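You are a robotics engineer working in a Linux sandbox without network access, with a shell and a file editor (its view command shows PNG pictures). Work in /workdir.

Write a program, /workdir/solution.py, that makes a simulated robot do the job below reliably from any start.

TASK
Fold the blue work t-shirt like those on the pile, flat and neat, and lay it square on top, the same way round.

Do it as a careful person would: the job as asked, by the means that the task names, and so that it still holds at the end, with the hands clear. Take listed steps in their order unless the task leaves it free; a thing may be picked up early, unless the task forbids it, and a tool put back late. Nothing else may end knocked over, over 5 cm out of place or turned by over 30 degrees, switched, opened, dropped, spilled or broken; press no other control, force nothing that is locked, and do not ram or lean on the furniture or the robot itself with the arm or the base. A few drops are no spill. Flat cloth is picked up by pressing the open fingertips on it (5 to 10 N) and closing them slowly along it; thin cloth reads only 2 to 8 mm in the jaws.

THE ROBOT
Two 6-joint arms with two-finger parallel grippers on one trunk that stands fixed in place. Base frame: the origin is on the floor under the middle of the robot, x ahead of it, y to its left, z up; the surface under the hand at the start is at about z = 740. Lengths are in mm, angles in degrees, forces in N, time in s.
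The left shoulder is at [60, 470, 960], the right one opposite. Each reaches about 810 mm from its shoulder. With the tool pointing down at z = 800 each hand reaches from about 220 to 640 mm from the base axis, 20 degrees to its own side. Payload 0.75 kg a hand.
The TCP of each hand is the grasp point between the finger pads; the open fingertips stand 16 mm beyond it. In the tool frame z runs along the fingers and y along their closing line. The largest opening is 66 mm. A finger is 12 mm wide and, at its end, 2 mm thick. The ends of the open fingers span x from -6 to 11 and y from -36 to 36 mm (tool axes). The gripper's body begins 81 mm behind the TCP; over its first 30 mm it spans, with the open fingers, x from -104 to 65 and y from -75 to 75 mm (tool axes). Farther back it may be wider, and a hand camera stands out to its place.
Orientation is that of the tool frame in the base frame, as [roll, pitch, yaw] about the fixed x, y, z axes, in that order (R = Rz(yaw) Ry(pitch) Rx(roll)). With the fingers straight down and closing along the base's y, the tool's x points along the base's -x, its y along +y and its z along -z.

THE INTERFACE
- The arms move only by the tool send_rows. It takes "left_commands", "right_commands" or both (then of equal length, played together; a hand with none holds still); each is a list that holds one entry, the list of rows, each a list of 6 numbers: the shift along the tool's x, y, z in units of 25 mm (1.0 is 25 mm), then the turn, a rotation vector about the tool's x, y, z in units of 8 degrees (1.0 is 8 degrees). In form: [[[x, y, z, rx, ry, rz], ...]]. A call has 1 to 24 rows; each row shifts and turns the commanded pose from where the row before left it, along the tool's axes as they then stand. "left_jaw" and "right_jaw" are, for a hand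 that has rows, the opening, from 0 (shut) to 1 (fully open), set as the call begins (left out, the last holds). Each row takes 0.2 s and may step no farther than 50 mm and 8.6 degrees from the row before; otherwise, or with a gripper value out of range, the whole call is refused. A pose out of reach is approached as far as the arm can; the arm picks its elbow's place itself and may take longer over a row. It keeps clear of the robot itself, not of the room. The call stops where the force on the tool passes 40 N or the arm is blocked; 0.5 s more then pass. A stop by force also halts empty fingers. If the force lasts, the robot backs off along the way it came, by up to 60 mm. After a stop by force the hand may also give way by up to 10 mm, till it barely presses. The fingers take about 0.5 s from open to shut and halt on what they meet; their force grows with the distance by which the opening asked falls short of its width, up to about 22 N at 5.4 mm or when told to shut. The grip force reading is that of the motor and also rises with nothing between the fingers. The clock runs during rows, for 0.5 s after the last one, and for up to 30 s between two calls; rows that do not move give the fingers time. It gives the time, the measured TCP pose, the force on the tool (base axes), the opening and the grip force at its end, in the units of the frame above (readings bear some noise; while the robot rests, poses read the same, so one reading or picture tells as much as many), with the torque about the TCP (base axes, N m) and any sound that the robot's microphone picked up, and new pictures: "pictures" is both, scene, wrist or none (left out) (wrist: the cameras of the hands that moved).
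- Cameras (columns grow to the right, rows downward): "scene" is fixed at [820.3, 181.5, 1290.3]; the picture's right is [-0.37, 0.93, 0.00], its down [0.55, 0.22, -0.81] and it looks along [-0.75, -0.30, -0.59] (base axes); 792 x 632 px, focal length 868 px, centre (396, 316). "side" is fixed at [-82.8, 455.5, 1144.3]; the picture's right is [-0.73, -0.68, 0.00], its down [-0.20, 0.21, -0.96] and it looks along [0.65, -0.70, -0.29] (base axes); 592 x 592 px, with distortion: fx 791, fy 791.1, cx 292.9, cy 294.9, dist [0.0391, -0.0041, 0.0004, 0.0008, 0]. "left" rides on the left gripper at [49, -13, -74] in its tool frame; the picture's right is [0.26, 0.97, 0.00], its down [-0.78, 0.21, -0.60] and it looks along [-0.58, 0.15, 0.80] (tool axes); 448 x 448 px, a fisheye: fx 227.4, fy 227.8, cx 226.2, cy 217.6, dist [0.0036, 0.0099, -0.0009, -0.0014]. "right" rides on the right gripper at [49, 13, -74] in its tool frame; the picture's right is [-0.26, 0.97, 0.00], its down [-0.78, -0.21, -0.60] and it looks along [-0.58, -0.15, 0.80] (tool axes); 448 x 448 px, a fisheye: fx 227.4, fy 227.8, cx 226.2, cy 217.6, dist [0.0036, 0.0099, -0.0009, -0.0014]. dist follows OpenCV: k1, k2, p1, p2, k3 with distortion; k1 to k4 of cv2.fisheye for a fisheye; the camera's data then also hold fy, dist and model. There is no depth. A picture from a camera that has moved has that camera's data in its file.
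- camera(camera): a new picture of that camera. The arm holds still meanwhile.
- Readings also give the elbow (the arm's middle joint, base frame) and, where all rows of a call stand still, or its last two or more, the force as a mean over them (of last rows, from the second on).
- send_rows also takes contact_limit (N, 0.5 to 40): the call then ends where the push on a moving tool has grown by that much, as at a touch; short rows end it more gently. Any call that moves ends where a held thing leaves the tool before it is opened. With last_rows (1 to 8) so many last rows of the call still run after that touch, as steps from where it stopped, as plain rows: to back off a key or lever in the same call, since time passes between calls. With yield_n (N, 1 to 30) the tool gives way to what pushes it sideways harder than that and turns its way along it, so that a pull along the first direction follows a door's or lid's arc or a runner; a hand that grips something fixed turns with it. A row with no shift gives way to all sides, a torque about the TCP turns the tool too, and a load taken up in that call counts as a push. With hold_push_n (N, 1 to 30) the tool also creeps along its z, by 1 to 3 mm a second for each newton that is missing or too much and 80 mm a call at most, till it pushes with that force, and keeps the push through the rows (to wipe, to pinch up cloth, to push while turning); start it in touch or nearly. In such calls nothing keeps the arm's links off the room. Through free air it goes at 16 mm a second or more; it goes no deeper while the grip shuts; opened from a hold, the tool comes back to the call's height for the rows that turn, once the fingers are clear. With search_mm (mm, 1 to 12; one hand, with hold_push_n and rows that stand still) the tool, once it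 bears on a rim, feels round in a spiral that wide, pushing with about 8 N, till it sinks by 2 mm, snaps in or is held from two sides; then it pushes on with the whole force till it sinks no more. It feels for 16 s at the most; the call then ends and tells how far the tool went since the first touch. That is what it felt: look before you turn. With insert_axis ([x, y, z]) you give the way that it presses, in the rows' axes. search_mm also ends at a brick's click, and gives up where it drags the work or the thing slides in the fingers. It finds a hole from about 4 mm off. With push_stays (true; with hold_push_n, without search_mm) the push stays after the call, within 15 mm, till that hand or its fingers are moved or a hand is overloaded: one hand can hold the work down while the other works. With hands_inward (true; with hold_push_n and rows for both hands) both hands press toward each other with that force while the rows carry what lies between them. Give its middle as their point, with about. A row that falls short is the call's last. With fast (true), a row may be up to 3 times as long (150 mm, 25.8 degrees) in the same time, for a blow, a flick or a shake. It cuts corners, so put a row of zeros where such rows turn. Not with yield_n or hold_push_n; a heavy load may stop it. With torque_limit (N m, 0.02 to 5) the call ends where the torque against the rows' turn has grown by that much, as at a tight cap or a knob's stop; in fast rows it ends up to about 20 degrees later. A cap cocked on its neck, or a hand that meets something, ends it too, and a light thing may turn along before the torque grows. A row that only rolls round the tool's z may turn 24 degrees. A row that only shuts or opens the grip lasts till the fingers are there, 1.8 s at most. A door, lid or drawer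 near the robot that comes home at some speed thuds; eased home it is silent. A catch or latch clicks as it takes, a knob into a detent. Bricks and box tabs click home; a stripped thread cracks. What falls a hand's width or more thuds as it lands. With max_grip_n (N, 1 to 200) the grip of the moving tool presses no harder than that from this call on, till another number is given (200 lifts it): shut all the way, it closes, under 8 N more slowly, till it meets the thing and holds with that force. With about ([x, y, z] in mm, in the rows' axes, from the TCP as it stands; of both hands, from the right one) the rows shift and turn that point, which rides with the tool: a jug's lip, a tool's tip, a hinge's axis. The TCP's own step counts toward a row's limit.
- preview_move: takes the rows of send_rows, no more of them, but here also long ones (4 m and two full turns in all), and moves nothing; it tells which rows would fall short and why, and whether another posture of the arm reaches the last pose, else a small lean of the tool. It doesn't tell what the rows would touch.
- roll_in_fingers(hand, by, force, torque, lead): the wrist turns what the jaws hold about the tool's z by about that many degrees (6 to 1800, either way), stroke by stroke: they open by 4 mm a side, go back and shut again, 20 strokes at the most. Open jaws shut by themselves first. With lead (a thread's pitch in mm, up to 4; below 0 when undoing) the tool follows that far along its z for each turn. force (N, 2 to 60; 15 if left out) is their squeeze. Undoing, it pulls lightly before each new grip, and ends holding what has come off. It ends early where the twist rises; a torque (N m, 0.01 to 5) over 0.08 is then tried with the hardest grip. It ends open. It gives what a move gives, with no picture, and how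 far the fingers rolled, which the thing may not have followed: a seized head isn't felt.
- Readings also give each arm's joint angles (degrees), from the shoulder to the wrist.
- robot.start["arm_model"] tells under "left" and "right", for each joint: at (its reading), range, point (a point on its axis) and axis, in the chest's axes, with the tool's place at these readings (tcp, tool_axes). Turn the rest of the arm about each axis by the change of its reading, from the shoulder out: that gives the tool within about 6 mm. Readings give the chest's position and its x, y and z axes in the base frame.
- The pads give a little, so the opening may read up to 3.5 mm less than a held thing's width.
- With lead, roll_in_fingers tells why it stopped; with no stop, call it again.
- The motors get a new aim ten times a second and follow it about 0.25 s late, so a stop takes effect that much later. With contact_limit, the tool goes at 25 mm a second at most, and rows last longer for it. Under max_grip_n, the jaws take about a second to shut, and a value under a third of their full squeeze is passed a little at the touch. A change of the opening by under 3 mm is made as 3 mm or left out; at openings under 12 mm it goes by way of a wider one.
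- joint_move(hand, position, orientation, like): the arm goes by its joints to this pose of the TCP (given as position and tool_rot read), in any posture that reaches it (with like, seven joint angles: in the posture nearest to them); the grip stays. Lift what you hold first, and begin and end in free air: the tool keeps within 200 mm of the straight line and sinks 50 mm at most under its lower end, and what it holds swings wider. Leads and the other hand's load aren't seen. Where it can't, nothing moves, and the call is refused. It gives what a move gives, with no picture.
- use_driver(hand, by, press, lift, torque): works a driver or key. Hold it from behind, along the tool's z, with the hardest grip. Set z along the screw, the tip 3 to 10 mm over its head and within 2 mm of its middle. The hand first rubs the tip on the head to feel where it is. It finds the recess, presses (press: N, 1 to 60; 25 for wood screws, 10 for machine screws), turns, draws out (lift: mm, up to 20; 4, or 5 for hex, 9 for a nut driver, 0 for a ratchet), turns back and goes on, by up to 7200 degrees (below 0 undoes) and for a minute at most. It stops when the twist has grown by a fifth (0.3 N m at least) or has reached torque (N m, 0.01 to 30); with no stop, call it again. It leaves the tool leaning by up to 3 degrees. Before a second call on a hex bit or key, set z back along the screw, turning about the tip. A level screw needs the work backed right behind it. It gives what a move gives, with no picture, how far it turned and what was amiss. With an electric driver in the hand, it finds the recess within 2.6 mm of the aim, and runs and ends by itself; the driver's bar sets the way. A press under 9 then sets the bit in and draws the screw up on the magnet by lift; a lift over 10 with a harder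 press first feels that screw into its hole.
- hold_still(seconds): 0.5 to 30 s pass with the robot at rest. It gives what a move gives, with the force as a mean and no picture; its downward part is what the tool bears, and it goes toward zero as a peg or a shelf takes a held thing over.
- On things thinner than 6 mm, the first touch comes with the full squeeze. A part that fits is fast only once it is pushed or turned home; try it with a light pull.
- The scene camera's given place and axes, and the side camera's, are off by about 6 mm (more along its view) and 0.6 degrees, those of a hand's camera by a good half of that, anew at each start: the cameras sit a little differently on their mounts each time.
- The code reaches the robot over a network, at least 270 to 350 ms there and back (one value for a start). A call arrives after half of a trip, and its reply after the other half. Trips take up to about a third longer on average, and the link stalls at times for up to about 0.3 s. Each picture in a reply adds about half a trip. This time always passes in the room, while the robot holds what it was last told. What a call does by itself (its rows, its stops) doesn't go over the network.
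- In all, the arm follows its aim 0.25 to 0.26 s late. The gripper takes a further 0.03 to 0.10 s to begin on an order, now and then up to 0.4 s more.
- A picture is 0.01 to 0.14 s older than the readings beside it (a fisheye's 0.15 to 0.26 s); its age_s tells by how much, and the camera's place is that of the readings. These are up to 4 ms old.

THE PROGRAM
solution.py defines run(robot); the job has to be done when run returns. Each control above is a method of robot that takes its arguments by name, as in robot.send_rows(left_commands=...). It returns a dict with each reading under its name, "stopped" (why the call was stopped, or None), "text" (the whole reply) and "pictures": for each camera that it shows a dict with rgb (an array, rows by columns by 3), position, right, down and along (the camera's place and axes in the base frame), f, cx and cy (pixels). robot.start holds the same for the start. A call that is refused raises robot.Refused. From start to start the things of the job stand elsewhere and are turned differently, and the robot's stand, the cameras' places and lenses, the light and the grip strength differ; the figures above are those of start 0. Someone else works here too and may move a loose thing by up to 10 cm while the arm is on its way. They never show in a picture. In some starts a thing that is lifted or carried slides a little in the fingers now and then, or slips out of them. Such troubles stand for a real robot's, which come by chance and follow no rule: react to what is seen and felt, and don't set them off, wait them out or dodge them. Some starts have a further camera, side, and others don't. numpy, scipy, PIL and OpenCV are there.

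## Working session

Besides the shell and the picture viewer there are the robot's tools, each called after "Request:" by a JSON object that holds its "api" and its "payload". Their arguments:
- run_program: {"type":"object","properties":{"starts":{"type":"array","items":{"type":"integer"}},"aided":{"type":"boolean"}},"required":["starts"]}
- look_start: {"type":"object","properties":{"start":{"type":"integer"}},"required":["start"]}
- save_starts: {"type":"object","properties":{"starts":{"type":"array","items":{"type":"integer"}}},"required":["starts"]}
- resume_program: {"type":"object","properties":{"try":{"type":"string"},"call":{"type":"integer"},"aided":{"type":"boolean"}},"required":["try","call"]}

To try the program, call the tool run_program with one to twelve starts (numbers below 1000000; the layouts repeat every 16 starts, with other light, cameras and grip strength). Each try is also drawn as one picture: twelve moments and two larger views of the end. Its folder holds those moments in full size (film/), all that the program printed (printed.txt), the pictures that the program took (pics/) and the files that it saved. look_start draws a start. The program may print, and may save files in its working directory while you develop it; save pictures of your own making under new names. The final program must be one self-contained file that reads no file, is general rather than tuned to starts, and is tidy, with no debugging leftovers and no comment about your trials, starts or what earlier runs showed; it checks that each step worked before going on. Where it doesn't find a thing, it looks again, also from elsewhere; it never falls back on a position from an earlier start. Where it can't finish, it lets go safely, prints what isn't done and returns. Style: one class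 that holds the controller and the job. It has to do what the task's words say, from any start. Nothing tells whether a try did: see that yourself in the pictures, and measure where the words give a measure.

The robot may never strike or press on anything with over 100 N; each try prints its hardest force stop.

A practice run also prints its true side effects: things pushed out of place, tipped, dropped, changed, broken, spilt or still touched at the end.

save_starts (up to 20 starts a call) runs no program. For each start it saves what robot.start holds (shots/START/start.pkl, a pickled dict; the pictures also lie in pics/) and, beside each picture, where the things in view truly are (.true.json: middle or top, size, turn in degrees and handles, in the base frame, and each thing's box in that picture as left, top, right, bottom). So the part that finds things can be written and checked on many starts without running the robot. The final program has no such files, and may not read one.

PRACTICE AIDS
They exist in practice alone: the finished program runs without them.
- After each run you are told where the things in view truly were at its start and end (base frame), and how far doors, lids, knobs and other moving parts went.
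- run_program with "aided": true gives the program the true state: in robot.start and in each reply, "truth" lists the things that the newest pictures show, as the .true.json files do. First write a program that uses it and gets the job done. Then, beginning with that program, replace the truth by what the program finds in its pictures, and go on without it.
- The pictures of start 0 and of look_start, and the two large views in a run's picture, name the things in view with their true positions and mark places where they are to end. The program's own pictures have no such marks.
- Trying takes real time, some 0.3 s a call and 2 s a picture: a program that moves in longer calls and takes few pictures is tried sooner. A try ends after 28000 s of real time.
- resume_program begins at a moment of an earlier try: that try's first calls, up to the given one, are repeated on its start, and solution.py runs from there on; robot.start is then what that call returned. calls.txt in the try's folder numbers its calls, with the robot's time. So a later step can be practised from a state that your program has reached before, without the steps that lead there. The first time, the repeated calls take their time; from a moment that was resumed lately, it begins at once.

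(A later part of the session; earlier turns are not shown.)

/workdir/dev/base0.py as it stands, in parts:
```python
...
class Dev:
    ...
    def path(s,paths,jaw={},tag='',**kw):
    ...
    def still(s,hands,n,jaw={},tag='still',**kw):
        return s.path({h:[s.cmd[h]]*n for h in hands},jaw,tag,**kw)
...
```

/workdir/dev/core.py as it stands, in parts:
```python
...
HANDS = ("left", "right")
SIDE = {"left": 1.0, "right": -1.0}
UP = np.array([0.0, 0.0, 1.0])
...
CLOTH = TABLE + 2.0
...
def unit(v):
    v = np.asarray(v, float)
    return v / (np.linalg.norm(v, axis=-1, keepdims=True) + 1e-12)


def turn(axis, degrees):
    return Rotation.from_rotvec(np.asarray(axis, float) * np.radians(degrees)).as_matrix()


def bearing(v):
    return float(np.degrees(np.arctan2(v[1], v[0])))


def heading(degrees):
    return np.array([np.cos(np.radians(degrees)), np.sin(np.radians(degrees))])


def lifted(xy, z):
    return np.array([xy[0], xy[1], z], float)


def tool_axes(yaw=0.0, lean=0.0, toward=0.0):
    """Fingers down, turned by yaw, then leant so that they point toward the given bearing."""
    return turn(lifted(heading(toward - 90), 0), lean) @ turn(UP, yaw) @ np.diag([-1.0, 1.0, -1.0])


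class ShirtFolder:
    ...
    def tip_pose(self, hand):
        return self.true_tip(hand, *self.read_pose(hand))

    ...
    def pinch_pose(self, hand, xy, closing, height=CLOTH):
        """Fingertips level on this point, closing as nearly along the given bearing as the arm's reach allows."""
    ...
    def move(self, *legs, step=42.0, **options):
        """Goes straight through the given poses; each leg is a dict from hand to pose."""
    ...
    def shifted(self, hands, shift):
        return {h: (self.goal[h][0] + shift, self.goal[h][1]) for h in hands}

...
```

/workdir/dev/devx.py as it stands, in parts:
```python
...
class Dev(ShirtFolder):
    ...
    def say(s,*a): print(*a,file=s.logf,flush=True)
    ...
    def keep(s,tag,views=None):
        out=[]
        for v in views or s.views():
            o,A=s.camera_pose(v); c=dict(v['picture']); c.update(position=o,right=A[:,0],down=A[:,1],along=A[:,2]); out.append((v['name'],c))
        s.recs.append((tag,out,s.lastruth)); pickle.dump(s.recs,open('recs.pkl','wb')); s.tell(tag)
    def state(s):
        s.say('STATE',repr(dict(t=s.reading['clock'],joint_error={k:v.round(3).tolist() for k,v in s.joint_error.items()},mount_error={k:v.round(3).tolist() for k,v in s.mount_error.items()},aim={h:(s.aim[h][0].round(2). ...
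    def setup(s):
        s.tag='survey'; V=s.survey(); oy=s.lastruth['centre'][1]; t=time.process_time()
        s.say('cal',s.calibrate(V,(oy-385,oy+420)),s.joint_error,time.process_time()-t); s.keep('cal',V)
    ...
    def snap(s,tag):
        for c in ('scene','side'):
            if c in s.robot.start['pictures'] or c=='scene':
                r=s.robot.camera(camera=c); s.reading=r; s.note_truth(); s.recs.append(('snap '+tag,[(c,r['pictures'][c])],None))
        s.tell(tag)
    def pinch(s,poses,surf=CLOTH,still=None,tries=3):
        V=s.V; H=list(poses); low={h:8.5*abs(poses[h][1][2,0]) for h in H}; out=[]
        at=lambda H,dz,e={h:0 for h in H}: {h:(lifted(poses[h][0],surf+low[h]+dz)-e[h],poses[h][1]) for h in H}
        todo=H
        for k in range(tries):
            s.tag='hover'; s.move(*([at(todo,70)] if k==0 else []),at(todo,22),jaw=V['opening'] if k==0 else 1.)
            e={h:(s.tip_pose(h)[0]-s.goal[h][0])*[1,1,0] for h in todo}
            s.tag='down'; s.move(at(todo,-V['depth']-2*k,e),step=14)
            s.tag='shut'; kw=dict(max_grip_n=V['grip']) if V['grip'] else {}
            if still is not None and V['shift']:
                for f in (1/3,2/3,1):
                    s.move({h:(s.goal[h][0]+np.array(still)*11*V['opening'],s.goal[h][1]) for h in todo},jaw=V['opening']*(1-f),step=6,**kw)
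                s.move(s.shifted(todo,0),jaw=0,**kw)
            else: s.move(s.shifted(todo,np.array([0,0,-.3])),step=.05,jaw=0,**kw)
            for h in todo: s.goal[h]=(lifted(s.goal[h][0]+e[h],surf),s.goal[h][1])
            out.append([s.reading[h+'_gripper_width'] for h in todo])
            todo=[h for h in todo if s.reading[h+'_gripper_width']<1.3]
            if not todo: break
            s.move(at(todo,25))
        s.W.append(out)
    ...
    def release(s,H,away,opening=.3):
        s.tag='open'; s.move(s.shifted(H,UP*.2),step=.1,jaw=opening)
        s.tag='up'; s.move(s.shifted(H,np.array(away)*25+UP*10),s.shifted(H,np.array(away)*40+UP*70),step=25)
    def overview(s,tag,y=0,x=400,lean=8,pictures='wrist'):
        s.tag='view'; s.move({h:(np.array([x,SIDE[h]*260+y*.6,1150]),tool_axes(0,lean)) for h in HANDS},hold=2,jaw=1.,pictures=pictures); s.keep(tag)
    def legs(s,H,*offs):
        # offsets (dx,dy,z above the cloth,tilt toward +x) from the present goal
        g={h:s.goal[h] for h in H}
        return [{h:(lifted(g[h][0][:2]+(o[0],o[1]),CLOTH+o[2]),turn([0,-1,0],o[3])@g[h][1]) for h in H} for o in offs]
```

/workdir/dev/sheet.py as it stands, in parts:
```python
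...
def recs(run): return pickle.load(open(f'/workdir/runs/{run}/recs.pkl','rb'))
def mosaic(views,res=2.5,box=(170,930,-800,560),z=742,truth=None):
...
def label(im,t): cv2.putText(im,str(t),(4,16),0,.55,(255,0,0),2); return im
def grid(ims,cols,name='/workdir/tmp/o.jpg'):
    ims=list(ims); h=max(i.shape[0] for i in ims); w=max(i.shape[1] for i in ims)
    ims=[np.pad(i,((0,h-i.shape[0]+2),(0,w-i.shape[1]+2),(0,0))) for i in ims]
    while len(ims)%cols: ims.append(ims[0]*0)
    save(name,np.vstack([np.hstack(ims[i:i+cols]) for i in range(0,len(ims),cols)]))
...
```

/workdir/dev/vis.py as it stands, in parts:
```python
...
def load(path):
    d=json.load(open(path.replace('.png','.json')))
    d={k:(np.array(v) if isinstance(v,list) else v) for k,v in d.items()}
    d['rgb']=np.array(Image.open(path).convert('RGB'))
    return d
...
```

```bash
cd /workdir && python3 -c "
import pickle
s=pickle.load(open('shots/4/start.pkl','rb')); print(s['arm_model']['right']['range'], s['arm_model']['right']['at'])
"; sed -n 1,200p runs/007_start4/calls.txt | cut -c1-200 | head -50; grep -h "shut" runs/007_start{4,7,12}/log.txt | cut -c1-170
```

```text
[[-175.0, 175.0], [-104.0, 70.0], [0.0, 0.0], [2.0, 178.0], [-175.0, 175.0], [-105.0, 126.0], [-175.0, 175.0]] [35.41, 15.58, 0.0, 85.35, -0.04, 80.01, 35.21]
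1 1.9 s send_rows
2 4.9 s send_rows
3 7.6 s send_rows
4 11.7 s send_rows
5 17.2 s send_rows
6 18.7 s send_rows
7 25.6 s send_rows
8 26.7 s send_rows
9 28.3 s send_rows
10 29.8 s send_rows
11 36.6 s send_rows
12 38.9 s send_rows
13 41.0 s send_rows
14 42.9 s send_rows
15 47.5 s send_rows
16 51.5 s send_rows
17 53.0 s send_rows
18 59.8 s send_rows
19 62.7 s send_rows
20 63.0 s camera
21 63.6 s camera
22 67.4 s send_rows
23 67.8 s camera
24 68.3 s camera
25 70.2 s send_rows
26 71.4 s send_rows
27 75.2 s send_rows
28 79.1 s send_rows
29 80.5 s send_rows
30 87.4 s send_rows
31 90.7 s send_rows
32 91.1 s camera
33 91.6 s camera
34 95.0 s send_rows
35 95.5 s camera
36 96.0 s camera
37 97.8 s send_rows
38 99.7 s send_rows
39 103.4 s send_rows
shut     t=25.6 l tip=[588.3 226.9 736.9] err=[ 0.1 -3.1  2.9] rot=[-0.3  0.1  0.1] F=[-7.8  3.7  2.5] w=0.0 g=25.8 q=[ 63.  44.   1.  75. -65.] 
shut     t=25.6 r tip=[ 572.7 -320.   742.9] err=[4.6 5.8 9.2] rot=[ 0.6 -0.9  0.3] F=[-2.2  0.2  8.8] w=8.7 g=3.6 q=[ 51.  69.  -4.  62. -75.] 
shut     t=26.7 l tip=[584.1 228.6 748.9] err=[ -5.9   2.6 -18.4] rot=[0.5 2.  0.2] F=[ 1.2 -1.  -3.6] w=0.0 g=26.2 q=[ 62.  42.   1.  79. -64.] 
shut     t=36.6 l tip=[595.9 221.7 736.6] err=[ 1.1 -2.3  4.6] rot=[-0.5 -0.6  0.1] F=[-9.2  3.9  3.5] w=3.8 g=10.2 q=[ 65.  40.   1.  77. -64.] 
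shut     t=59.8 l tip=[381.8 266.  738.5] err=[ 3.5 -3.1  4.8] rot=[-0.6 -0.8  0.3] F=[ 1.9 -0.5  6.6] w=4.5 g=10.8 q=[ 29. 113.  -1.  40. -55.] 
shut     t=59.8 r tip=[ 387.9 -326.   742.7] err=[5.1 5.  9. ] rot=[ 0.9 -1.2  0. ] F=[-3.3  0.7 16.5] w=3.1 g=33.1 q=[ 26. 120.  -4.  36. -68.] 
shut     t=87.4 l tip=[571.  264.9 736.2] err=[-12.1 -21.7   2.5] rot=[-0.   0.3 -2.6] F=[-5.5  1.   9.6] w=6.5 g=10.3 q=[ 56.  59.  -1.  69. -68.] 
shut     t=87.4 r tip=[ 584.2 -317.9  742.8] err=[-2.9 14.2  9.1] rot=[ 0.1 -0.5  1.9] F=[-4.7 -1.7 10.7] w=4.2 g=10.3 q=[ 53.  63.  -5.  66. -77.] 
shut     t=24.6 l tip=[592.6 172.3 744. ] err=[ 1.7 -6.1  8.2] rot=[-0.9 -0.2 -0.1] F=[-8.3  3.5  5.1] w=5.1 g=4.0 q=[ 65.  41.  18.  69. -73.] 
shut     t=24.6 r tip=[ 573.  -369.3  743. ] err=[4.7 6.3 9.3] rot=[ 0.8 -0.8  0.3] F=[-2.7  0.7 10.1] w=3.6 g=23.0 q=[ 48.  73.  -2.  58. -80.] 
shut     t=47.5 l tip=[383.4 216.4 742.6] err=[ 4.1 -4.5  8.9] rot=[-1.1 -0.8 -0.2] F=[0.3 0.8 8.5] w=7.9 g=2.8 q=[ 32. 106.   4.  41. -56.] 
shut     t=47.5 r tip=[ 380.9 -375.   742.8] err=[6.1 6.  9.1] rot=[ 0.7 -1.3  0.2] F=[-4.5 -1.2 19.2] w=4.2 g=23.3 q=[ 23. 125.  -2.  31. -74.] 
shut     t=71.0 l tip=[551.3 219.3 742.5] err=[-4.5 -9.9  8.8] rot=[-0.5 -0.4 -1.2] F=[-7.3  2.4  8.7] w=6.1 g=14.2 q=[ 54.  60.   3.  65. -67.] 
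shut     t=71.0 r tip=[ 558.6 -368.8  743.2] err=[-0.1  2.1  9.5] rot=[ 0.2 -0.7  0.1] F=[-5.1 -1.5  9.9] w=6.6 g=12.4 q=[ 46.  78.  -3.  56. -80.] 
shut     t=22.7 l tip=[591.  273.5 741.7] err=[ 0.2 -5.2  4. ] rot=[-0.7 -0.2 -0.1] F=[-0.7 -0.3  6.3] w=3.1 g=33.3 q=[ 58.  54.   1.  68. -71.] 
shut     t=22.7 r tip=[ 572.8 -269.8  741.7] err=[3.4 4.7 4. ] rot=[ 0.6 -0.6  0.1] F=[5.7 2.7 5.2] w=3.4 g=33.3 q=[ 54.  61.   3.  65. -74.] 
shut     t=42.7 l tip=[374.9 324.8 742.3] err=[ 2.2 -5.6  4.6] rot=[-0.7 -0.7 -0. ] F=[-1.1 -0.2  8. ] w=3.4 g=30.7 q=[ 24. 123.   1.  32. -68.] 
shut     t=42.7 r tip=[ 366.9 -269.5  742.9] err=[4.4 3.  5.2] rot=[ 0.6 -0.7 -0. ] F=[ 0.8 -0.3  4.4] w=3.9 g=33.5 q=[ 27. 117.   3.  36. -61.] 
shut     t=66.4 l tip=[565.2 326.8 741.9] err=[-0.1 -5.   4.2] rot=[-0.  -0.2 -0.2] F=[-4.1  0.3  6.2] w=3.4 g=28.7 q=[ 49.  72.   0.  59. -75.] 
shut     t=66.4 r tip=[ 570.8 -255.7  741.3] err=[-2.6  8.1  3.6] rot=[-0.5 -0.2  1.4] F=[-1.3  0.8 13.3] w=3.1 g=31.9 q=[ 56.  58.   2.  67. -73.] 
```

```bash
cd /workdir && python3 - <<'E'
s=open('dev/devx.py').read()
a=s.index("    def pinch(s,poses"); b=s.index("    W=[]")
s=s[:a]+'''    zb=dict(left=0.,right=0.)
    def pinch(s,poses,surf=CLOTH,still=None,tries=3,push=None,opening=None):
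        V=s.V; H=list(poses); low={h:8.5*abs(poses[h][1][2,0]) for h in H}; out=[]; push=push or V.get('push',8); opening=opening or V['opening']
        at=lambda H,dz,e={h:0 for h in H}: {h:(lifted(poses[h][0],surf+s.zb[h]+low[h]+dz)-e[h],poses[h][1]) for h in H}
        todo=H
        for k in range(tries):
            s.tag='hover'; s.move(*([at(todo,80)] if k==0 else []),at(todo,26),jaw=opening if k==0 else 1.)
            e={h:(s.tip_pose(h)[0]-s.goal[h][0])*[1,1,0] for h in todo}
            s.tag='down'; s.move(at(todo,-4,e),step=14)
            for _ in range(3):
                need={h:np.clip((push+2*k-s.reading[h+'_wrist_force'][2])/1.2,0,5) for h in todo}
                if max(need.values())<1.2: break
                s.move({h:(s.goal[h][0]-UP*need[h],s.goal[h][1]) for h in todo})
            if surf==CLOTH:
                for h in todo: s.zb[h]=float(np.clip(s.tip_pose(h)[0][2]-low[h]-CLOTH,-8,8))
            s.tag='shut'; kw=dict(max_grip_n=V['grip']) if V['grip'] else {}
            sh={h:(np.array(still[h])*abs(np.dot(still[h],poses[h][1][:,1]))*33*opening if still else np.zeros(3)) for h in todo}
            if max(np.linalg.norm(v) for v in sh.values())>8:
                for f in (1/3,2/3,1):
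                    s.move({h:(s.goal[h][0]+sh[h]/3,s.goal[h][1]) for h in todo},jaw=opening*(1-f),step=6,**kw)
                s.move(s.shifted(todo,0),jaw=0,**kw)
            else: s.move(s.shifted(todo,np.array([0,0,-.3])),step=.05,jaw=0,**kw)
            for h in todo: s.goal[h]=(lifted(s.goal[h][0]+e[h],surf),s.goal[h][1])
            out.append([s.reading[h+'_gripper_width'] for h in todo])
            todo=[h for h in todo if s.reading[h+'_gripper_width']<1.3]
            if not todo: break
            s.move(at(todo,25))
        s.W.append(out)
    def mark(s,tag): s.say('MARK',tag); s.state()
    def look(s,tag,**poses):
        s.tag='view'; s.move(poses,hold=2,pictures='wrist'); s.keep(tag)
'''+s[b:]
a=s.index("    def legs(s,H")
s=s[:a]+'''    def legs(s,H,*offs,stretch=0):
        g={h:s.goal[h] for h in H}; u=unit(g['left'][0]-g['right'][0])[:2]*stretch if len(H)>1 else 0
        return [{h:(lifted(g[h][0][:2]+(o[0],o[1])+u*SIDE[h],CLOTH+s.zb[h]+o[2]),turn([0,-1,0],o[3])@g[h][1]) for h in H} for o in offs]
'''
s=s.replace("mount_error={k:v.round(3).tolist() for k,v in s.mount_error.items()},","mount_error={k:v.round(3).tolist() for k,v in s.mount_error.items()},zb=s.zb,pile=getattr(s,'piletruth',None),lay=s.lay,")
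open('dev/devx.py','w').write(s)
E
cat > dev/e5.py <<'E'
def run(robot):
    d=Dev(robot); d.setup(); sh=d.lastruth; oy=sh['centre'][1]
    tab={4:(25,8,90),7:(0,8,90),0:(50,8,0),13:(25,0,90),5:(25,8,90),3:(50,0,90),9:(0,0,0),12:(25,8,0),1:(25,0,0),2:(50,8,90),8:(0,14,90),14:(25,14,0)}
    drag,st,cl=tab[d.lay]; d.V=dict(opening=1.,grip=25,push=8)
    d.say('variant',drag,st,cl)
    c=np.array(sh['own_corners']); nk=np.array(sh['neck'])
    P=dict(left=(590,nk[1]-90),right=(c[1,0]-35,c[1,1]+30))
    d.pinch({h:d.pinch_pose(h,P[h],0) for h in HANDS})
    d.tag='pull'; d.move(*d.legs(HANDS,(10,0,35,10),(105,0,30,0)),step=25)
    d.release(HANDS,(0,0,0),.6); d.overview('flat',oy)
    sh=d.lastruth; c=np.array(sh['own_corners']); nk=np.array(sh['neck'])
    hem=c[0,:2]+241*unit(c[1,:2]-c[0,:2]); u=unit(nk[:2]-hem); v=np.array([u[1],-u[0]])
    P=dict(left=nk[:2]-143*v-45*u,right=hem-143*v+25*u)
    d.pinch({h:d.pinch_pose(h,P[h],bearing(v)) for h in HANDS})
    dx=262-np.mean([d.goal[h][0][0] for h in HANDS]); L=d.legs(HANDS,(30,0,70,0),(dx+235,0,225,0),(dx+30,0,30,0),(dx,0,14,0),stretch=st)
    d.tag='lay'; d.move(*L,step=28)
    d.release(HANDS,(-.3,0,0)); d.overview('fold1',oy,360)
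    sh=d.lastruth; nk=np.array(sh['neck']); c=np.array(sh['own_corners']); hem=c[1,:2]-241*v; u=unit(nk[:2]-hem); v=np.array([u[1],-u[0]])
    P=dict(left=nk[:2]+143*v-45*u,right=hem+143*v+25*u)
    d.pinch({h:d.pinch_pose(h,P[h],bearing(v)) for h in HANDS},still={h:(-1,0,0) for h in HANDS})
    dx=np.mean([P[h][0]-d.goal[h][0][0] for h in HANDS])-30; L=d.legs(HANDS,(dx-30,0,60,0),(dx-150,0,205,0),(dx-15,0,45,0),(dx+drag,0,16,0),stretch=st)
    d.tag='lift'; d.move(*L[:2],step=30); d.snap('lift2')
    d.tag='lay'; d.move(*L[2:],step=25)
    d.release(HANDS,(.6,0,0)); d.overview('fold2',oy,340); d.mark('strip')
    # strip's edges at the fold line from the mosaic
    sh=d.lastruth; nk=np.array(sh['neck']); yf=nk[1]+20-365
    xs=np.arange(216,700.,2); blue=np.zeros(len(xs)); wt=np.zeros(len(xs))
    for name,cam in d.recs[-1][1]:
        for dy in (-30,0,30):
            q=np.stack([xs,np.full(len(xs),yf+dy),np.full(len(xs),748.)],1)-cam['position']
            x,y,z=q@cam['right'],q@cam['down'],q@cam['along']; r=np.hypot(x,y); th=np.arctan2(r,z)
            uu=np.clip(cam['cx']+cam['f']*th*x/r,0,447).astype(int); vv=np.clip(cam['cy']+cam['f']*th*y/r,0,447).astype(int)
            p=cam['rgb'][vv,uu].astype(float); ok=p.max(1)>70
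            blue+=ok*((p[:,2]-p[:,0])/(p.sum(1)+30)>.07); wt+=ok
    on=xs[blue>.5*wt]; x0,x1=(on.min(),on.max()) if len(on)>50 else (270,556); d.say('strip',x0,x1,yf)
    ins=25 if cl else 38
    poses=dict(left=d.pinch_pose('left',(x0+ins,yf),cl),right=d.pinch_pose('right',(x1-ins,yf),cl))
    d.say('closing',[bearing(poses[h][1][:,1]) for h in HANDS])
    d.pinch(poses,still=dict(left=(1,0,0),right=(-1,0,0)))
    g={h:d.goal[h] for h in HANDS}; mid=(g['left'][0]+g['right'][0])[:2]/2; D=np.linalg.norm(g['left'][0]-g['right'][0])+4
    def at(m,phi,z,zr=None):
        w=heading(phi-90)
        return {h:(lifted(m-SIDE[h]*w*D/2,CLOTH+(zr if zr and h=='right' else z)),turn(UP,phi-90)@g[h][1]) for h in HANDS}
    phi=30; end=np.array([275,-195.])+heading(phi-90)*D/2; start=end+360*heading(phi)
    d.tag='lift'; d.move(at(mid,90,60),at(mid,90,360),step=30); d.snap('lift3')
    d.tag='turn'; d.move(at(start,phi,350),step=30); d.snap('turn3')
    d.tag='lay'; d.move(at(end+40*heading(phi),phi,40,70),at(end,phi,22,62),step=25); d.snap('laid3')
    d.release(['left'],(-.3,0,0)); eye=(np.array([400,-60,1080.]),tool_axes(-50,25,-50))
    d.look('laid',left=eye); d.mark('laid')
    p=getattr(d,'piletruth',dict(centre=(480,oy-540),yaw=-89)); a=heading(p['yaw']+90); b=heading(p['yaw']+180); goal=np.array(p['centre'][:2])-175*a-(143-ins)*b
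    R=d.goal['right'][1]
    d.tag='tow'; d.move(dict(right=(lifted(goal,779+25),turn(UP,-10)@R)),step=20); d.snap('towed')
    d.release(['right'],(-.3,-.3,0))
    d.look('towed',left=eye,right=(np.array([400,p['centre'][1]+60,1130.]),tool_axes(0,8))); d.mark('towed')
    print(d.W)
E
cat dev/core.py dev/devx.py dev/e5.py > solution.py && python3 dev/fake.py 4 13 5 0 && grep -E "^(lift|turn|lay|tow|closing|strip)" tmp/f/log.txt | cut -c1-120
```

```text
Traceback (most recent call last):
  File "/workdir/dev/fake.py", line 25, in <module>
    g={}; exec(compile(src,'solution.py','exec'),g); g['ShirtFolder'].calibrate=lambda *a:(9999,0); f=Fake(int(n)); g['run'](f); print('calls',f.n,'clock',round(f.st['clock']))
                                                                                                                    ~~~~~~~~^^^
  File "solution.py", line 468, in run
    d.say('closing',[bearing(poses[h][1][:,1]) for h in HANDS])
                             ~~~~~~~~^^^
TypeError: 'NoneType' object is not subscriptable
```

```bash
cd /workdir && sed -i "s/if len(on)>50 else (270,556)/if len(on)>50 and 220<np.ptp(on)<330 else (270,556)/" dev/e5.py && cat dev/core.py dev/devx.py dev/e5.py > solution.py && for n in 4 13 5 0 12 2; do python3 dev/fake.py $n 2>&1 | tail -1; grep -E "^(lift|turn|lay|tow|closing|strip)" tmp/f/log.txt | cut -c1-100 | tail -9; done
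```

```text
calls 55 clock 118
strip 270 556 -29.0
closing [90.0, 90.0]
lift     t=94.1 l tip=[ 293.  -29. 1102.] err=[-0. -0.  0.] rot=[-19.   -8.9  -0. ] F=[-0.6  0.1  0.
lift     t=94.1 r tip=[ 533.  -29. 1102.] err=[-0.  0.  0.] rot=[ 16.7 -17.9   0. ] F=[-0.3  0.1 -0.
turn     t=97.3 l tip=[ 586.8  -15.  1092. ] err=[-0. -0. -0.] rot=[-40.3 -43.8  -0. ] F=[-0.6  0.1 
turn     t=97.3 r tip=[ 706.8 -222.8 1092. ] err=[-0.  0.  0.] rot=[ 19.1 -50.    0. ] F=[-0.3  0.1 
lay      t=102.2 l tip=[ 275. -195.  764.] err=[-0.  0.  0.] rot=[-30.9 -10.   -0. ] F=[-0.6  0.1  0
lay      t=102.2 r tip=[ 395.  -402.8  804. ] err=[ 0. -0. -0.] rot=[-0. -0.  0.] F=[-0.3  0.1 -0.5]
tow      t=111.8 r tip=[ 338. -658.  804.] err=[ 0. -0. -0.] rot=[-0. -0.  0.] F=[-0.3  0.1 -0.5] w=
calls 57 clock 119
strip 270 556 71.0
closing [90.0, 138.95684435004728]
lift     t=96.2 l tip=[ 293.   71. 1102.] err=[-0. -0. -0.] rot=[ 0. -0. -0.] F=[ 0.1 -0.3  0. ] w=3
lift     t=96.2 r tip=[ 508.1   71.  1102. ] err=[-0. -0.  0.] rot=[ 8.5 -7.   0. ] F=[0.  0.3 0. ] 
turn     t=99.6 l tip=[ 586.8  -15.  1092. ] err=[-0. -0.  0.] rot=[-40.3 -43.8  -0. ] F=[ 0.1 -0.3 
turn     t=99.6 r tip=[ 694.3 -201.3 1092. ] err=[-0. -0.  0.] rot=[  6.2 -14.7   0. ] F=[0.  0.3 0.
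lay      t=104.5 l tip=[ 275. -195.  764.] err=[-0. -0. -0.] rot=[-30.9 -10.   -0. ] F=[ 0.1 -0.3  0
lay      t=104.5 r tip=[ 382.6 -381.3  804. ] err=[ 0. -0. -0.] rot=[-4.9 17.8  0. ] F=[0.  0.3 0. ]
tow      t=113.3 r tip=[ 307.1 -555.   804. ] err=[ 0. -0. -0.] rot=[ 8.6 25.1  0. ] F=[0.  0.3 0. ]
calls 58 clock 122
strip 270 556 -129.0
closing [64.28291128736346, 90.0]
lift     t=97.2 l tip=[ 307.3 -129.  1102. ] err=[-0.  0.  0.] rot=[-24.   -9.9  -0. ] F=[-0.1 -1.2 
lift     t=97.2 r tip=[ 533. -129. 1102.] err=[-0.  0.  0.] rot=[ 16.7 -23.1   0. ] F=[ 0.   1.1 -0.
turn     t=100.3 l tip=[ 586.8  -15.  1092. ] err=[-0. -0. -0.] rot=[-29.5 -32.   -0. ] F=[-0.1 -1.2
turn     t=100.3 r tip=[ 699.6 -210.4 1092. ] err=[-0.  0.  0.] rot=[ 19.4 -47.7   0. ] F=[ 0.   1.1
lay      t=105.1 l tip=[ 275. -195.  764.] err=[-0. -0.  0.] rot=[-9.  -2.9 -0. ] F=[-0.1 -1.2  1.6]
lay      t=105.1 r tip=[ 387.8 -390.4  804. ] err=[-0. -0.  0.] rot=[-0. -0.  0.] F=[ 0.   1.1 -0.2]
tow      t=115.5 r tip=[ 341. -743.  804.] err=[ 0. -0.  0.] rot=[-0. -0.  0.] F=[ 0.   1.1 -0.2] w=
calls 58 clock 123
strip 270 556 -29.0
closing [1.2722218725854067e-14, 180.0]
lift     t=97.4 l tip=[ 339.  -29. 1102.] err=[-0. -0.  0.] rot=[-22.7 -12.7  -0. ] F=[-0.1 -0.1 -0.
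lift     t=97.4 r tip=[ 487.  -29. 1102.] err=[-0. -0.  0.] rot=[ 14.4 -13.9   0. ] F=[0.1 0.3 0.3] 
turn     t=100.5 l tip=[ 586.8  -15.  1092. ] err=[-0. -0.  0.] rot=[-39.6 -43.   -0. ] F=[-0.1 -0.1
turn     t=100.5 r tip=[ 660.8 -143.2 1092. ] err=[-0.  0.  0.] rot=[ 13.6 -25.    0. ] F=[0.1 0.3 0
lay      t=105.3 l tip=[ 275. -195.  764.] err=[-0. -0. -0.] rot=[-30.4  -9.8  -0. ] F=[-0.1 -0.1 -0
lay      t=105.3 r tip=[ 349.  -323.2  804. ] err=[ 0.  0. -0.] rot=[-0.2  0.4  0. ] F=[0.1 0.3 0.3]
tow      t=116.7 r tip=[ 306.9 -642.   804. ] err=[ 0.  0. -0.] rot=[ 0. -0.  0.] F=[0.1 0.3 0.3] w=
calls 58 clock 122
strip 270 556 21.0
closing [1.2722218725854067e-14, 163.871838453025]
lift     t=97.2 l tip=[ 339.   21. 1102.] err=[-0.  0.  0.] rot=[-14.   -8.7  -0. ] F=[-1.2 -0.2 -0.
lift     t=97.2 r tip=[ 488.3   21.  1102. ] err=[-0.  0.  0.] rot=[ 12.8 -11.2   0. ] F=[ 0.4  0.  
turn     t=100.7 l tip=[ 586.8  -15.  1092. ] err=[-0. -0.  0.] rot=[-39.6 -43.   -0. ] F=[-1.2 -0.2
turn     t=100.7 r tip=[ 661.4 -144.3 1092. ] err=[-0.  0. -0.] rot=[ 10.5 -19.3   0. ] F=[ 0.4  0. 
lay      t=105.5 l tip=[ 275. -195.  764.] err=[-0. -0.  0.] rot=[-30.4  -9.8  -0. ] F=[-1.2 -0.2 -0
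lay      t=105.5 r tip=[ 349.6 -324.3  804. ] err=[-0.  0. -0.] rot=[-3.4  6.7  0. ] F=[ 0.4  0.  -1
tow      t=116.5 r tip=[ 379.8 -605.   804. ] err=[-0.  0. -0.] rot=[1.4 3.2 0. ] F=[ 0.4  0.  -1.2]
calls 55 clock 119
strip 270 556 -29.0
closing [90.0, 90.0]
lift     t=94.5 l tip=[ 293.  -29. 1102.] err=[-0. -0.  0.] rot=[-19.   -8.9  -0. ] F=[-1.   0.1 -0.
lift     t=94.5 r tip=[ 533.  -29. 1102.] err=[-0.  0.  0.] rot=[ 16.7 -17.9   0. ] F=[-0.4 -0.2 -0.
turn     t=97.7 l tip=[ 586.8  -15.  1092. ] err=[-0. -0. -0.] rot=[-40.3 -43.8  -0. ] F=[-1.   0.1 
turn     t=97.7 r tip=[ 706.8 -222.8 1092. ] err=[-0.  0.  0.] rot=[ 19.1 -50.    0. ] F=[-0.4 -0.2 
lay      t=102.6 l tip=[ 275. -195.  764.] err=[-0.  0.  0.] rot=[-30.9 -10.   -0. ] F=[-1.   0.1 -0
lay      t=102.6 r tip=[ 395.  -402.8  804. ] err=[ 0. -0. -0.] rot=[-0. -0.  0.] F=[-0.4 -0.2 -0.2]
tow      t=112.2 r tip=[ 281.4 -653.   804. ] err=[ 0. -0. -0.] rot=[1.  1.2 0. ] F=[-0.4 -0.2 -0.2]
```

Request:
{"api": "run_program", "payload": {"starts": [4,7,0,13,5,3,9,12,1,2,8,14], "aided": true}}

```text
start 4: the program ran to its end; ended at 138 s after 60 calls; force stops 0; side effects: none; picture: runs/008_start4/film.png
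truly, at the start (base frame, mm): blue work t-shirt middle [438.0, 6.0, 744.0], its own corners (two of the hem, then the upper outer ends) [[238.0, -364.0, 742.0], [605.0, -352.0, 742.0], [695.0, 200.0, 742.0], [211.0, 178.0, 658.0]], the middle of its top edge [445.0, 316.0, 742.0], 78% lying open; folded blue t-shirt middle [513.0, -540.0, 769.0], turned -90.0 degrees; folded blue t-shirt middle [507.0, -534.0, 750.0], turned -93.0 degrees
truly, at the end (base frame, mm): blue work t-shirt middle [358.0, -474.0, 774.0], its own corners (two of the hem, then the upper outer ends) [[360.0, -269.0, 742.0], [504.0, -446.0, 789.0], [406.0, -429.0, 794.0], [371.0, -390.0, 768.0]], the middle of its top edge [503.0, -387.0, 751.0], 30% lying open; folded blue t-shirt middle [513.0, -541.0, 769.0], turned -90.0 degrees; folded blue t-shirt middle [507.0, -535.0, 750.0], turned -93.0 degrees
[[[3.3, 3.8]], [[4.2, 3.1]], [[3.1, 3.1]], [[5.8, 6.8]]]

start 7: the program ran to its end; ended at 133 s after 56 calls; force stops 0; side effects: none; picture: runs/008_start7/film.png
truly, at the start (base frame, mm): blue work t-shirt middle [438.0, -44.0, 744.0], its own corners (two of the hem, then the upper outer ends) [[238.0, -414.0, 742.0], [605.0, -402.0, 742.0], [695.0, 150.0, 742.0], [211.0, 128.0, 658.0]], the middle of its top edge [445.0, 266.0, 742.0], 78% lying open
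truly, at the end (base frame, mm): blue work t-shirt middle [330.0, -512.0, 774.0], its own corners (two of the hem, then the upper outer ends) [[383.0, -360.0, 742.0], [456.0, -496.0, 805.0], [432.0, -455.0, 791.0], [340.0, -427.0, 766.0]], the middle of its top edge [458.0, -411.0, 745.0], 29% lying open; folded blue t-shirt middle [469.0, -581.0, 769.0], turned -90.0 degrees; folded blue t-shirt middle [463.0, -575.0, 750.0], turned -92.0 degrees
[[[4.4, 4.0]], [[3.8, 3.6]], [[4.9, 5.3]], [[8.8, 6.9]]]

start 0: the program ran to its end; ended at 149 s after 63 calls; force stops 0; side effects: none; picture: runs/008_start0/film.png
truly, at the start (base frame, mm): blue work t-shirt middle [438.0, 6.0, 744.0], its own corners (two of the hem, then the upper outer ends) [[238.0, -364.0, 742.0], [605.0, -352.0, 742.0], [695.0, 200.0, 742.0], [211.0, 178.0, 658.0]], the middle of its top edge [445.0, 316.0, 742.0], 78% lying open
truly, at the end (base frame, mm): blue work t-shirt middle [280.0, -455.0, 765.0], its own corners (two of the hem, then the upper outer ends) [[280.0, -317.0, 750.0], [371.0, -423.0, 772.0], [362.0, -403.0, 744.0], [296.0, -358.0, 746.0]], the middle of its top edge [395.0, -327.0, 742.0], 26% lying open; folded blue t-shirt middle [431.0, -580.0, 769.0], turned -77.0 degrees; folded blue t-shirt middle [424.0, -576.0, 750.0], turned -79.0 degrees
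[[[3.4, 4.7]], [[4.2, 4.2]], [[6.0, 3.6]], [[6.0, 7.3]]]

start 13: the program ran to its end; ended at 132 s after 62 calls; force stops 0; side effects: none; picture: runs/008_start13/film.png
truly, at the start (base frame, mm): blue work t-shirt middle [438.0, 106.0, 744.0], its own corners (two of the hem, then the upper outer ends) [[238.0, -264.0, 742.0], [605.0, -251.0, 742.0], [694.0, 300.0, 742.0], [211.0, 278.0, 658.0]], the middle of its top edge [445.0, 416.0, 742.0], 78% lying open
truly, at the end (base frame, mm): blue work t-shirt middle [332.0, -363.0, 783.0], its own corners (two of the hem, then the upper outer ends) [[317.0, -273.0, 743.0], [416.0, -298.0, 785.0], [418.0, -376.0, 795.0], [418.0, -356.0, 799.0]], the middle of its top edge [502.0, -278.0, 779.0], 27% lying open; folded blue t-shirt middle [446.0, -431.0, 769.0], turned -87.0 degrees; folded blue t-shirt middle [440.0, -425.0, 750.0], turned -90.0 degrees
[[[3.3, 4.0]], [[4.0, 6.2]], [[3.7, 3.5]], [[7.5, 5.3]]]

start 5: the program ran to its end; ended at 152 s after 64 calls; force stops 0; side effects: none; picture: runs/008_start5/film.png
truly, at the start (base frame, mm): blue work t-shirt middle [438.0, -94.0, 744.0], its own corners (two of the hem, then the upper outer ends) [[238.0, -464.0, 742.0], [605.0, -452.0, 742.0], [695.0, 100.0, 742.0], [211.0, 78.0, 658.0]], the middle of its top edge [445.0, 216.0, 742.0], 78% lying open; folded blue t-shirt middle [516.0, -625.0, 769.0], turned -90.0 degrees; folded blue t-shirt middle [510.0, -619.0, 750.0], turned -92.0 degrees
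truly, at the end (base frame, mm): blue work t-shirt middle [358.0, -538.0, 774.0], its own corners (two of the hem, then the upper outer ends) [[406.0, -400.0, 743.0], [518.0, -521.0, 791.0], [447.0, -490.0, 789.0], [405.0, -460.0, 760.0]], the middle of its top edge [479.0, -431.0, 742.0], 30% lying open; folded blue t-shirt middle [516.0, -626.0, 769.0], turned -90.0 degrees; folded blue t-shirt middle [510.0, -620.0, 750.0], turned -92.0 degrees
[[[4.3, 4.3]], [[4.3, 6.2]], [[5.3, 5.0]], [[6.5, 6.8]]]

start 3: the program ran to its end; ended at 138 s after 58 calls; force stops 0; side effects: none; picture: runs/008_start3/film.png
truly, at the start (base frame, mm): blue work t-shirt middle [438.0, -44.0, 744.0], its own corners (two of the hem, then the upper outer ends) [[238.0, -414.0, 742.0], [605.0, -402.0, 742.0], [695.0, 150.0, 742.0], [211.0, 128.0, 658.0]], the middle of its top edge [445.0, 266.0, 742.0], 78% lying open; folded blue t-shirt middle [476.0, -575.0, 769.0], turned -88.0 degrees; folded blue t-shirt middle [470.0, -570.0, 750.0], turned -91.0 degrees
truly, at the end (base frame, mm): blue work t-shirt middle [333.0, -501.0, 775.0], its own corners (two of the hem, then the upper outer ends) [[365.0, -318.0, 752.0], [461.0, -475.0, 786.0], [408.0, -444.0, 789.0], [370.0, -405.0, 749.0]], the middle of its top edge [473.0, -417.0, 763.0], 30% lying open; folded blue t-shirt middle [476.0, -576.0, 769.0], turned -88.0 degrees; folded blue t-shirt middle [470.0, -570.0, 750.0], turned -91.0 degrees
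[[[8.3, 4.7]], [[4.3, 7.6]], [[4.0, 3.6]], [[7.4, 5.9]]]

start 9: the program ran to its end; ended at 143 s after 59 calls; force stops 0; side effects: none; picture: runs/008_start9/film.png
truly, at the start (base frame, mm): blue work t-shirt middle [438.0, -44.0, 744.0], its own corners (two of the hem, then the upper outer ends) [[238.0, -414.0, 742.0], [605.0, -402.0, 742.0], [695.0, 150.0, 742.0], [211.0, 128.0, 658.0]], the middle of its top edge [445.0, 266.0, 742.0], 78% lying open; folded blue t-shirt middle [511.0, -576.0, 769.0], turned -89.0 degrees; folded blue t-shirt middle [505.0, -570.0, 750.0], turned -92.0 degrees
truly, at the end (base frame, mm): blue work t-shirt middle [325.0, -502.0, 772.0], its own corners (two of the hem, then the upper outer ends) [[320.0, -348.0, 745.0], [450.0, -455.0, 790.0], [356.0, -418.0, 787.0], [332.0, -380.0, 745.0]], the middle of its top edge [433.0, -367.0, 742.0], 27% lying open; folded blue t-shirt middle [511.0, -576.0, 769.0], turned -89.0 degrees; folded blue t-shirt middle [505.0, -570.0, 750.0], turned -92.0 degrees
[[[3.5, 4.0]], [[4.0, 4.8]], [[4.0, 4.2]], [[6.8, 5.5]]]

start 12: the program ran to its end; ended at 137 s after 61 calls; force stops 0; side effects: none; picture: runs/008_start12/film.png
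truly, at the start (base frame, mm): blue work t-shirt middle [438.0, 56.0, 744.0], its own corners (two of the hem, then the upper outer ends) [[238.0, -314.0, 742.0], [605.0, -302.0, 742.0], [695.0, 250.0, 742.0], [211.0, 228.0, 658.0]], the middle of its top edge [445.0, 366.0, 742.0], 78% lying open; folded blue t-shirt middle [551.0, -494.0, 769.0], turned -88.0 degrees; folded blue t-shirt middle [545.0, -489.0, 750.0], turned -90.0 degrees
truly, at the end (base frame, mm): blue work t-shirt middle [358.0, -434.0, 768.0], its own corners (two of the hem, then the upper outer ends) [[339.0, -290.0, 741.0], [480.0, -388.0, 744.0], [421.0, -378.0, 746.0], [351.0, -319.0, 742.0]], the middle of its top edge [460.0, -282.0, 752.0], 27% lying open; folded blue t-shirt middle [564.0, -564.0, 769.0], turned -71.0 degrees; folded blue t-shirt middle [556.0, -560.0, 750.0], turned -74.0 degrees
[[[3.4, 3.9]], [[4.2, 3.9]], [[3.4, 3.1]], [[6.4, 5.9]]]

start 1: the program ran to its end; ended at 144 s after 63 calls; force stops 0; side effects: none; picture: runs/008_start1/film.png
truly, at the start (base frame, mm): blue work t-shirt middle [438.0, -94.0, 744.0], its own corners (two of the hem, then the upper outer ends) [[238.0, -464.0, 742.0], [605.0, -451.0, 742.0], [694.0, 100.0, 742.0], [211.0, 78.0, 658.0]], the middle of its top edge [445.0, 216.0, 742.0], 78% lying open
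truly, at the end (base frame, mm): blue work t-shirt middle [276.0, -574.0, 761.0], its own corners (two of the hem, then the upper outer ends) [[248.0, -447.0, 744.0], [414.0, -536.0, 785.0], [320.0, -485.0, 779.0], [276.0, -482.0, 753.0]], the middle of its top edge [344.0, -413.0, 742.0], 26% lying open; folded blue t-shirt middle [466.0, -628.0, 769.0], turned -87.0 degrees; folded blue t-shirt middle [460.0, -622.0, 750.0], turned -90.0 degrees
[[[3.2, 4.6]], [[4.2, 4.0]], [[3.6, 3.4]], [[5.9, 8.0]]]

start 2: the program ran to its end; ended at 136 s after 58 calls; force stops 0; side effects: none; picture: runs/008_start2/film.png
truly, at the start (base frame, mm): blue work t-shirt middle [438.0, 6.0, 744.0], its own corners (two of the hem, then the upper outer ends) [[238.0, -364.0, 742.0], [605.0, -352.0, 742.0], [695.0, 200.0, 742.0], [211.0, 178.0, 658.0]], the middle of its top edge [445.0, 316.0, 742.0], 78% lying open; folded blue t-shirt middle [450.0, -526.0, 769.0], turned -87.0 degrees; folded blue t-shirt middle [444.0, -521.0, 750.0], turned -90.0 degrees
truly, at the end (base frame, mm): blue work t-shirt middle [339.0, -466.0, 777.0], its own corners (two of the hem, then the upper outer ends) [[389.0, -269.0, 750.0], [506.0, -457.0, 784.0], [431.0, -426.0, 785.0], [388.0, -359.0, 753.0]], the middle of its top edge [492.0, -389.0, 781.0], 31% lying open; folded blue t-shirt middle [450.0, -527.0, 769.0], turned -87.0 degrees; folded blue t-shirt middle [444.0, -521.0, 750.0], turned -90.0 degrees
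[[[3.9, 4.3]], [[4.2, 4.2]], [[4.8, 5.1]], [[7.6, 6.5]]]

start 8: the program ran to its end; ended at 137 s after 60 calls; force stops 0; side effects: none; picture: runs/008_start8/film.png
truly, at the start (base frame, mm): blue work t-shirt middle [438.0, 56.0, 744.0], its own corners (two of the hem, then the upper outer ends) [[238.0, -314.0, 742.0], [605.0, -302.0, 742.0], [695.0, 250.0, 742.0], [211.0, 228.0, 658.0]], the middle of its top edge [445.0, 366.0, 742.0], 78% lying open; folded blue t-shirt middle [461.0, -492.0, 769.0], turned -90.0 degrees; folded blue t-shirt middle [455.0, -486.0, 750.0], turned -92.0 degrees
truly, at the end (base frame, mm): blue work t-shirt middle [309.0, -405.0, 768.0], its own corners (two of the hem, then the upper outer ends) [[283.0, -246.0, 742.0], [464.0, -376.0, 790.0], [398.0, -352.0, 784.0], [315.0, -307.0, 758.0]], the middle of its top edge [441.0, -305.0, 742.0], 28% lying open; folded blue t-shirt middle [461.0, -492.0, 769.0], turned -90.0 degrees; folded blue t-shirt middle [455.0, -486.0, 750.0], turned -92.0 degrees
[[[4.0, 3.6]], [[4.8, 4.0]], [[6.4, 5.6]], [[7.2, 8.0]]]

start 14: the program ran to its end; ended at 136 s after 61 calls; force stops 0; side effects: none; picture: runs/008_start14/film.png
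truly, at the start (base frame, mm): blue work t-shirt middle [438.0, -44.0, 744.0], its own corners (two of the hem, then the upper outer ends) [[238.0, -414.0, 742.0], [605.0, -401.0, 742.0], [694.0, 150.0, 742.0], [211.0, 128.0, 658.0]], the middle of its top edge [445.0, 266.0, 742.0], 78% lying open; folded blue t-shirt middle [444.0, -588.0, 769.0], turned -86.0 degrees; folded blue t-shirt middle [438.0, -583.0, 750.0], turned -89.0 degrees
truly, at the end (base frame, mm): blue work t-shirt middle [259.0, -526.0, 738.0], its own corners (two of the hem, then the upper outer ends) [[212.0, -333.0, 617.0], [343.0, -468.0, 788.0], [293.0, -436.0, 768.0], [228.0, -428.0, 750.0]], the middle of its top edge [322.0, -368.0, 742.0], 21% lying open; folded blue t-shirt middle [444.0, -588.0, 769.0], turned -86.0 degrees; folded blue t-shirt middle [438.0, -583.0, 750.0], turned -89.0 degrees
[[[3.2, 4.2]], [[3.6, 4.0]], [[3.4, 3.6]], [[6.5, 6.1]]]
```

```bash
cd /workdir && python3 -c "
import sys; sys.path.insert(0,'dev')
from sheet import *
import shutil
def go(ns,name):
  out=[]
  for n in ns:
    for t,V,T in recs(f'008_start{n}'):
      if t=='fold2': out.append(label(mosaic(V,truth=T,res=2,box=(170,730,-480,480)),f'{n} {t}'))
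      if t in('laid','towed'): out.append(label(mosaic(V,truth=T,res=2,z=765,box=(170,780,-850,100)),f'{n} {t}'))
  grid(out,3,name)
go([4,7,0,13],'tmp/a.jpg'); go([5,3,9,12],'tmp/b.jpg'); go([1,2,8,14],'tmp/c.jpg')
"
```

```text
(no output)
```

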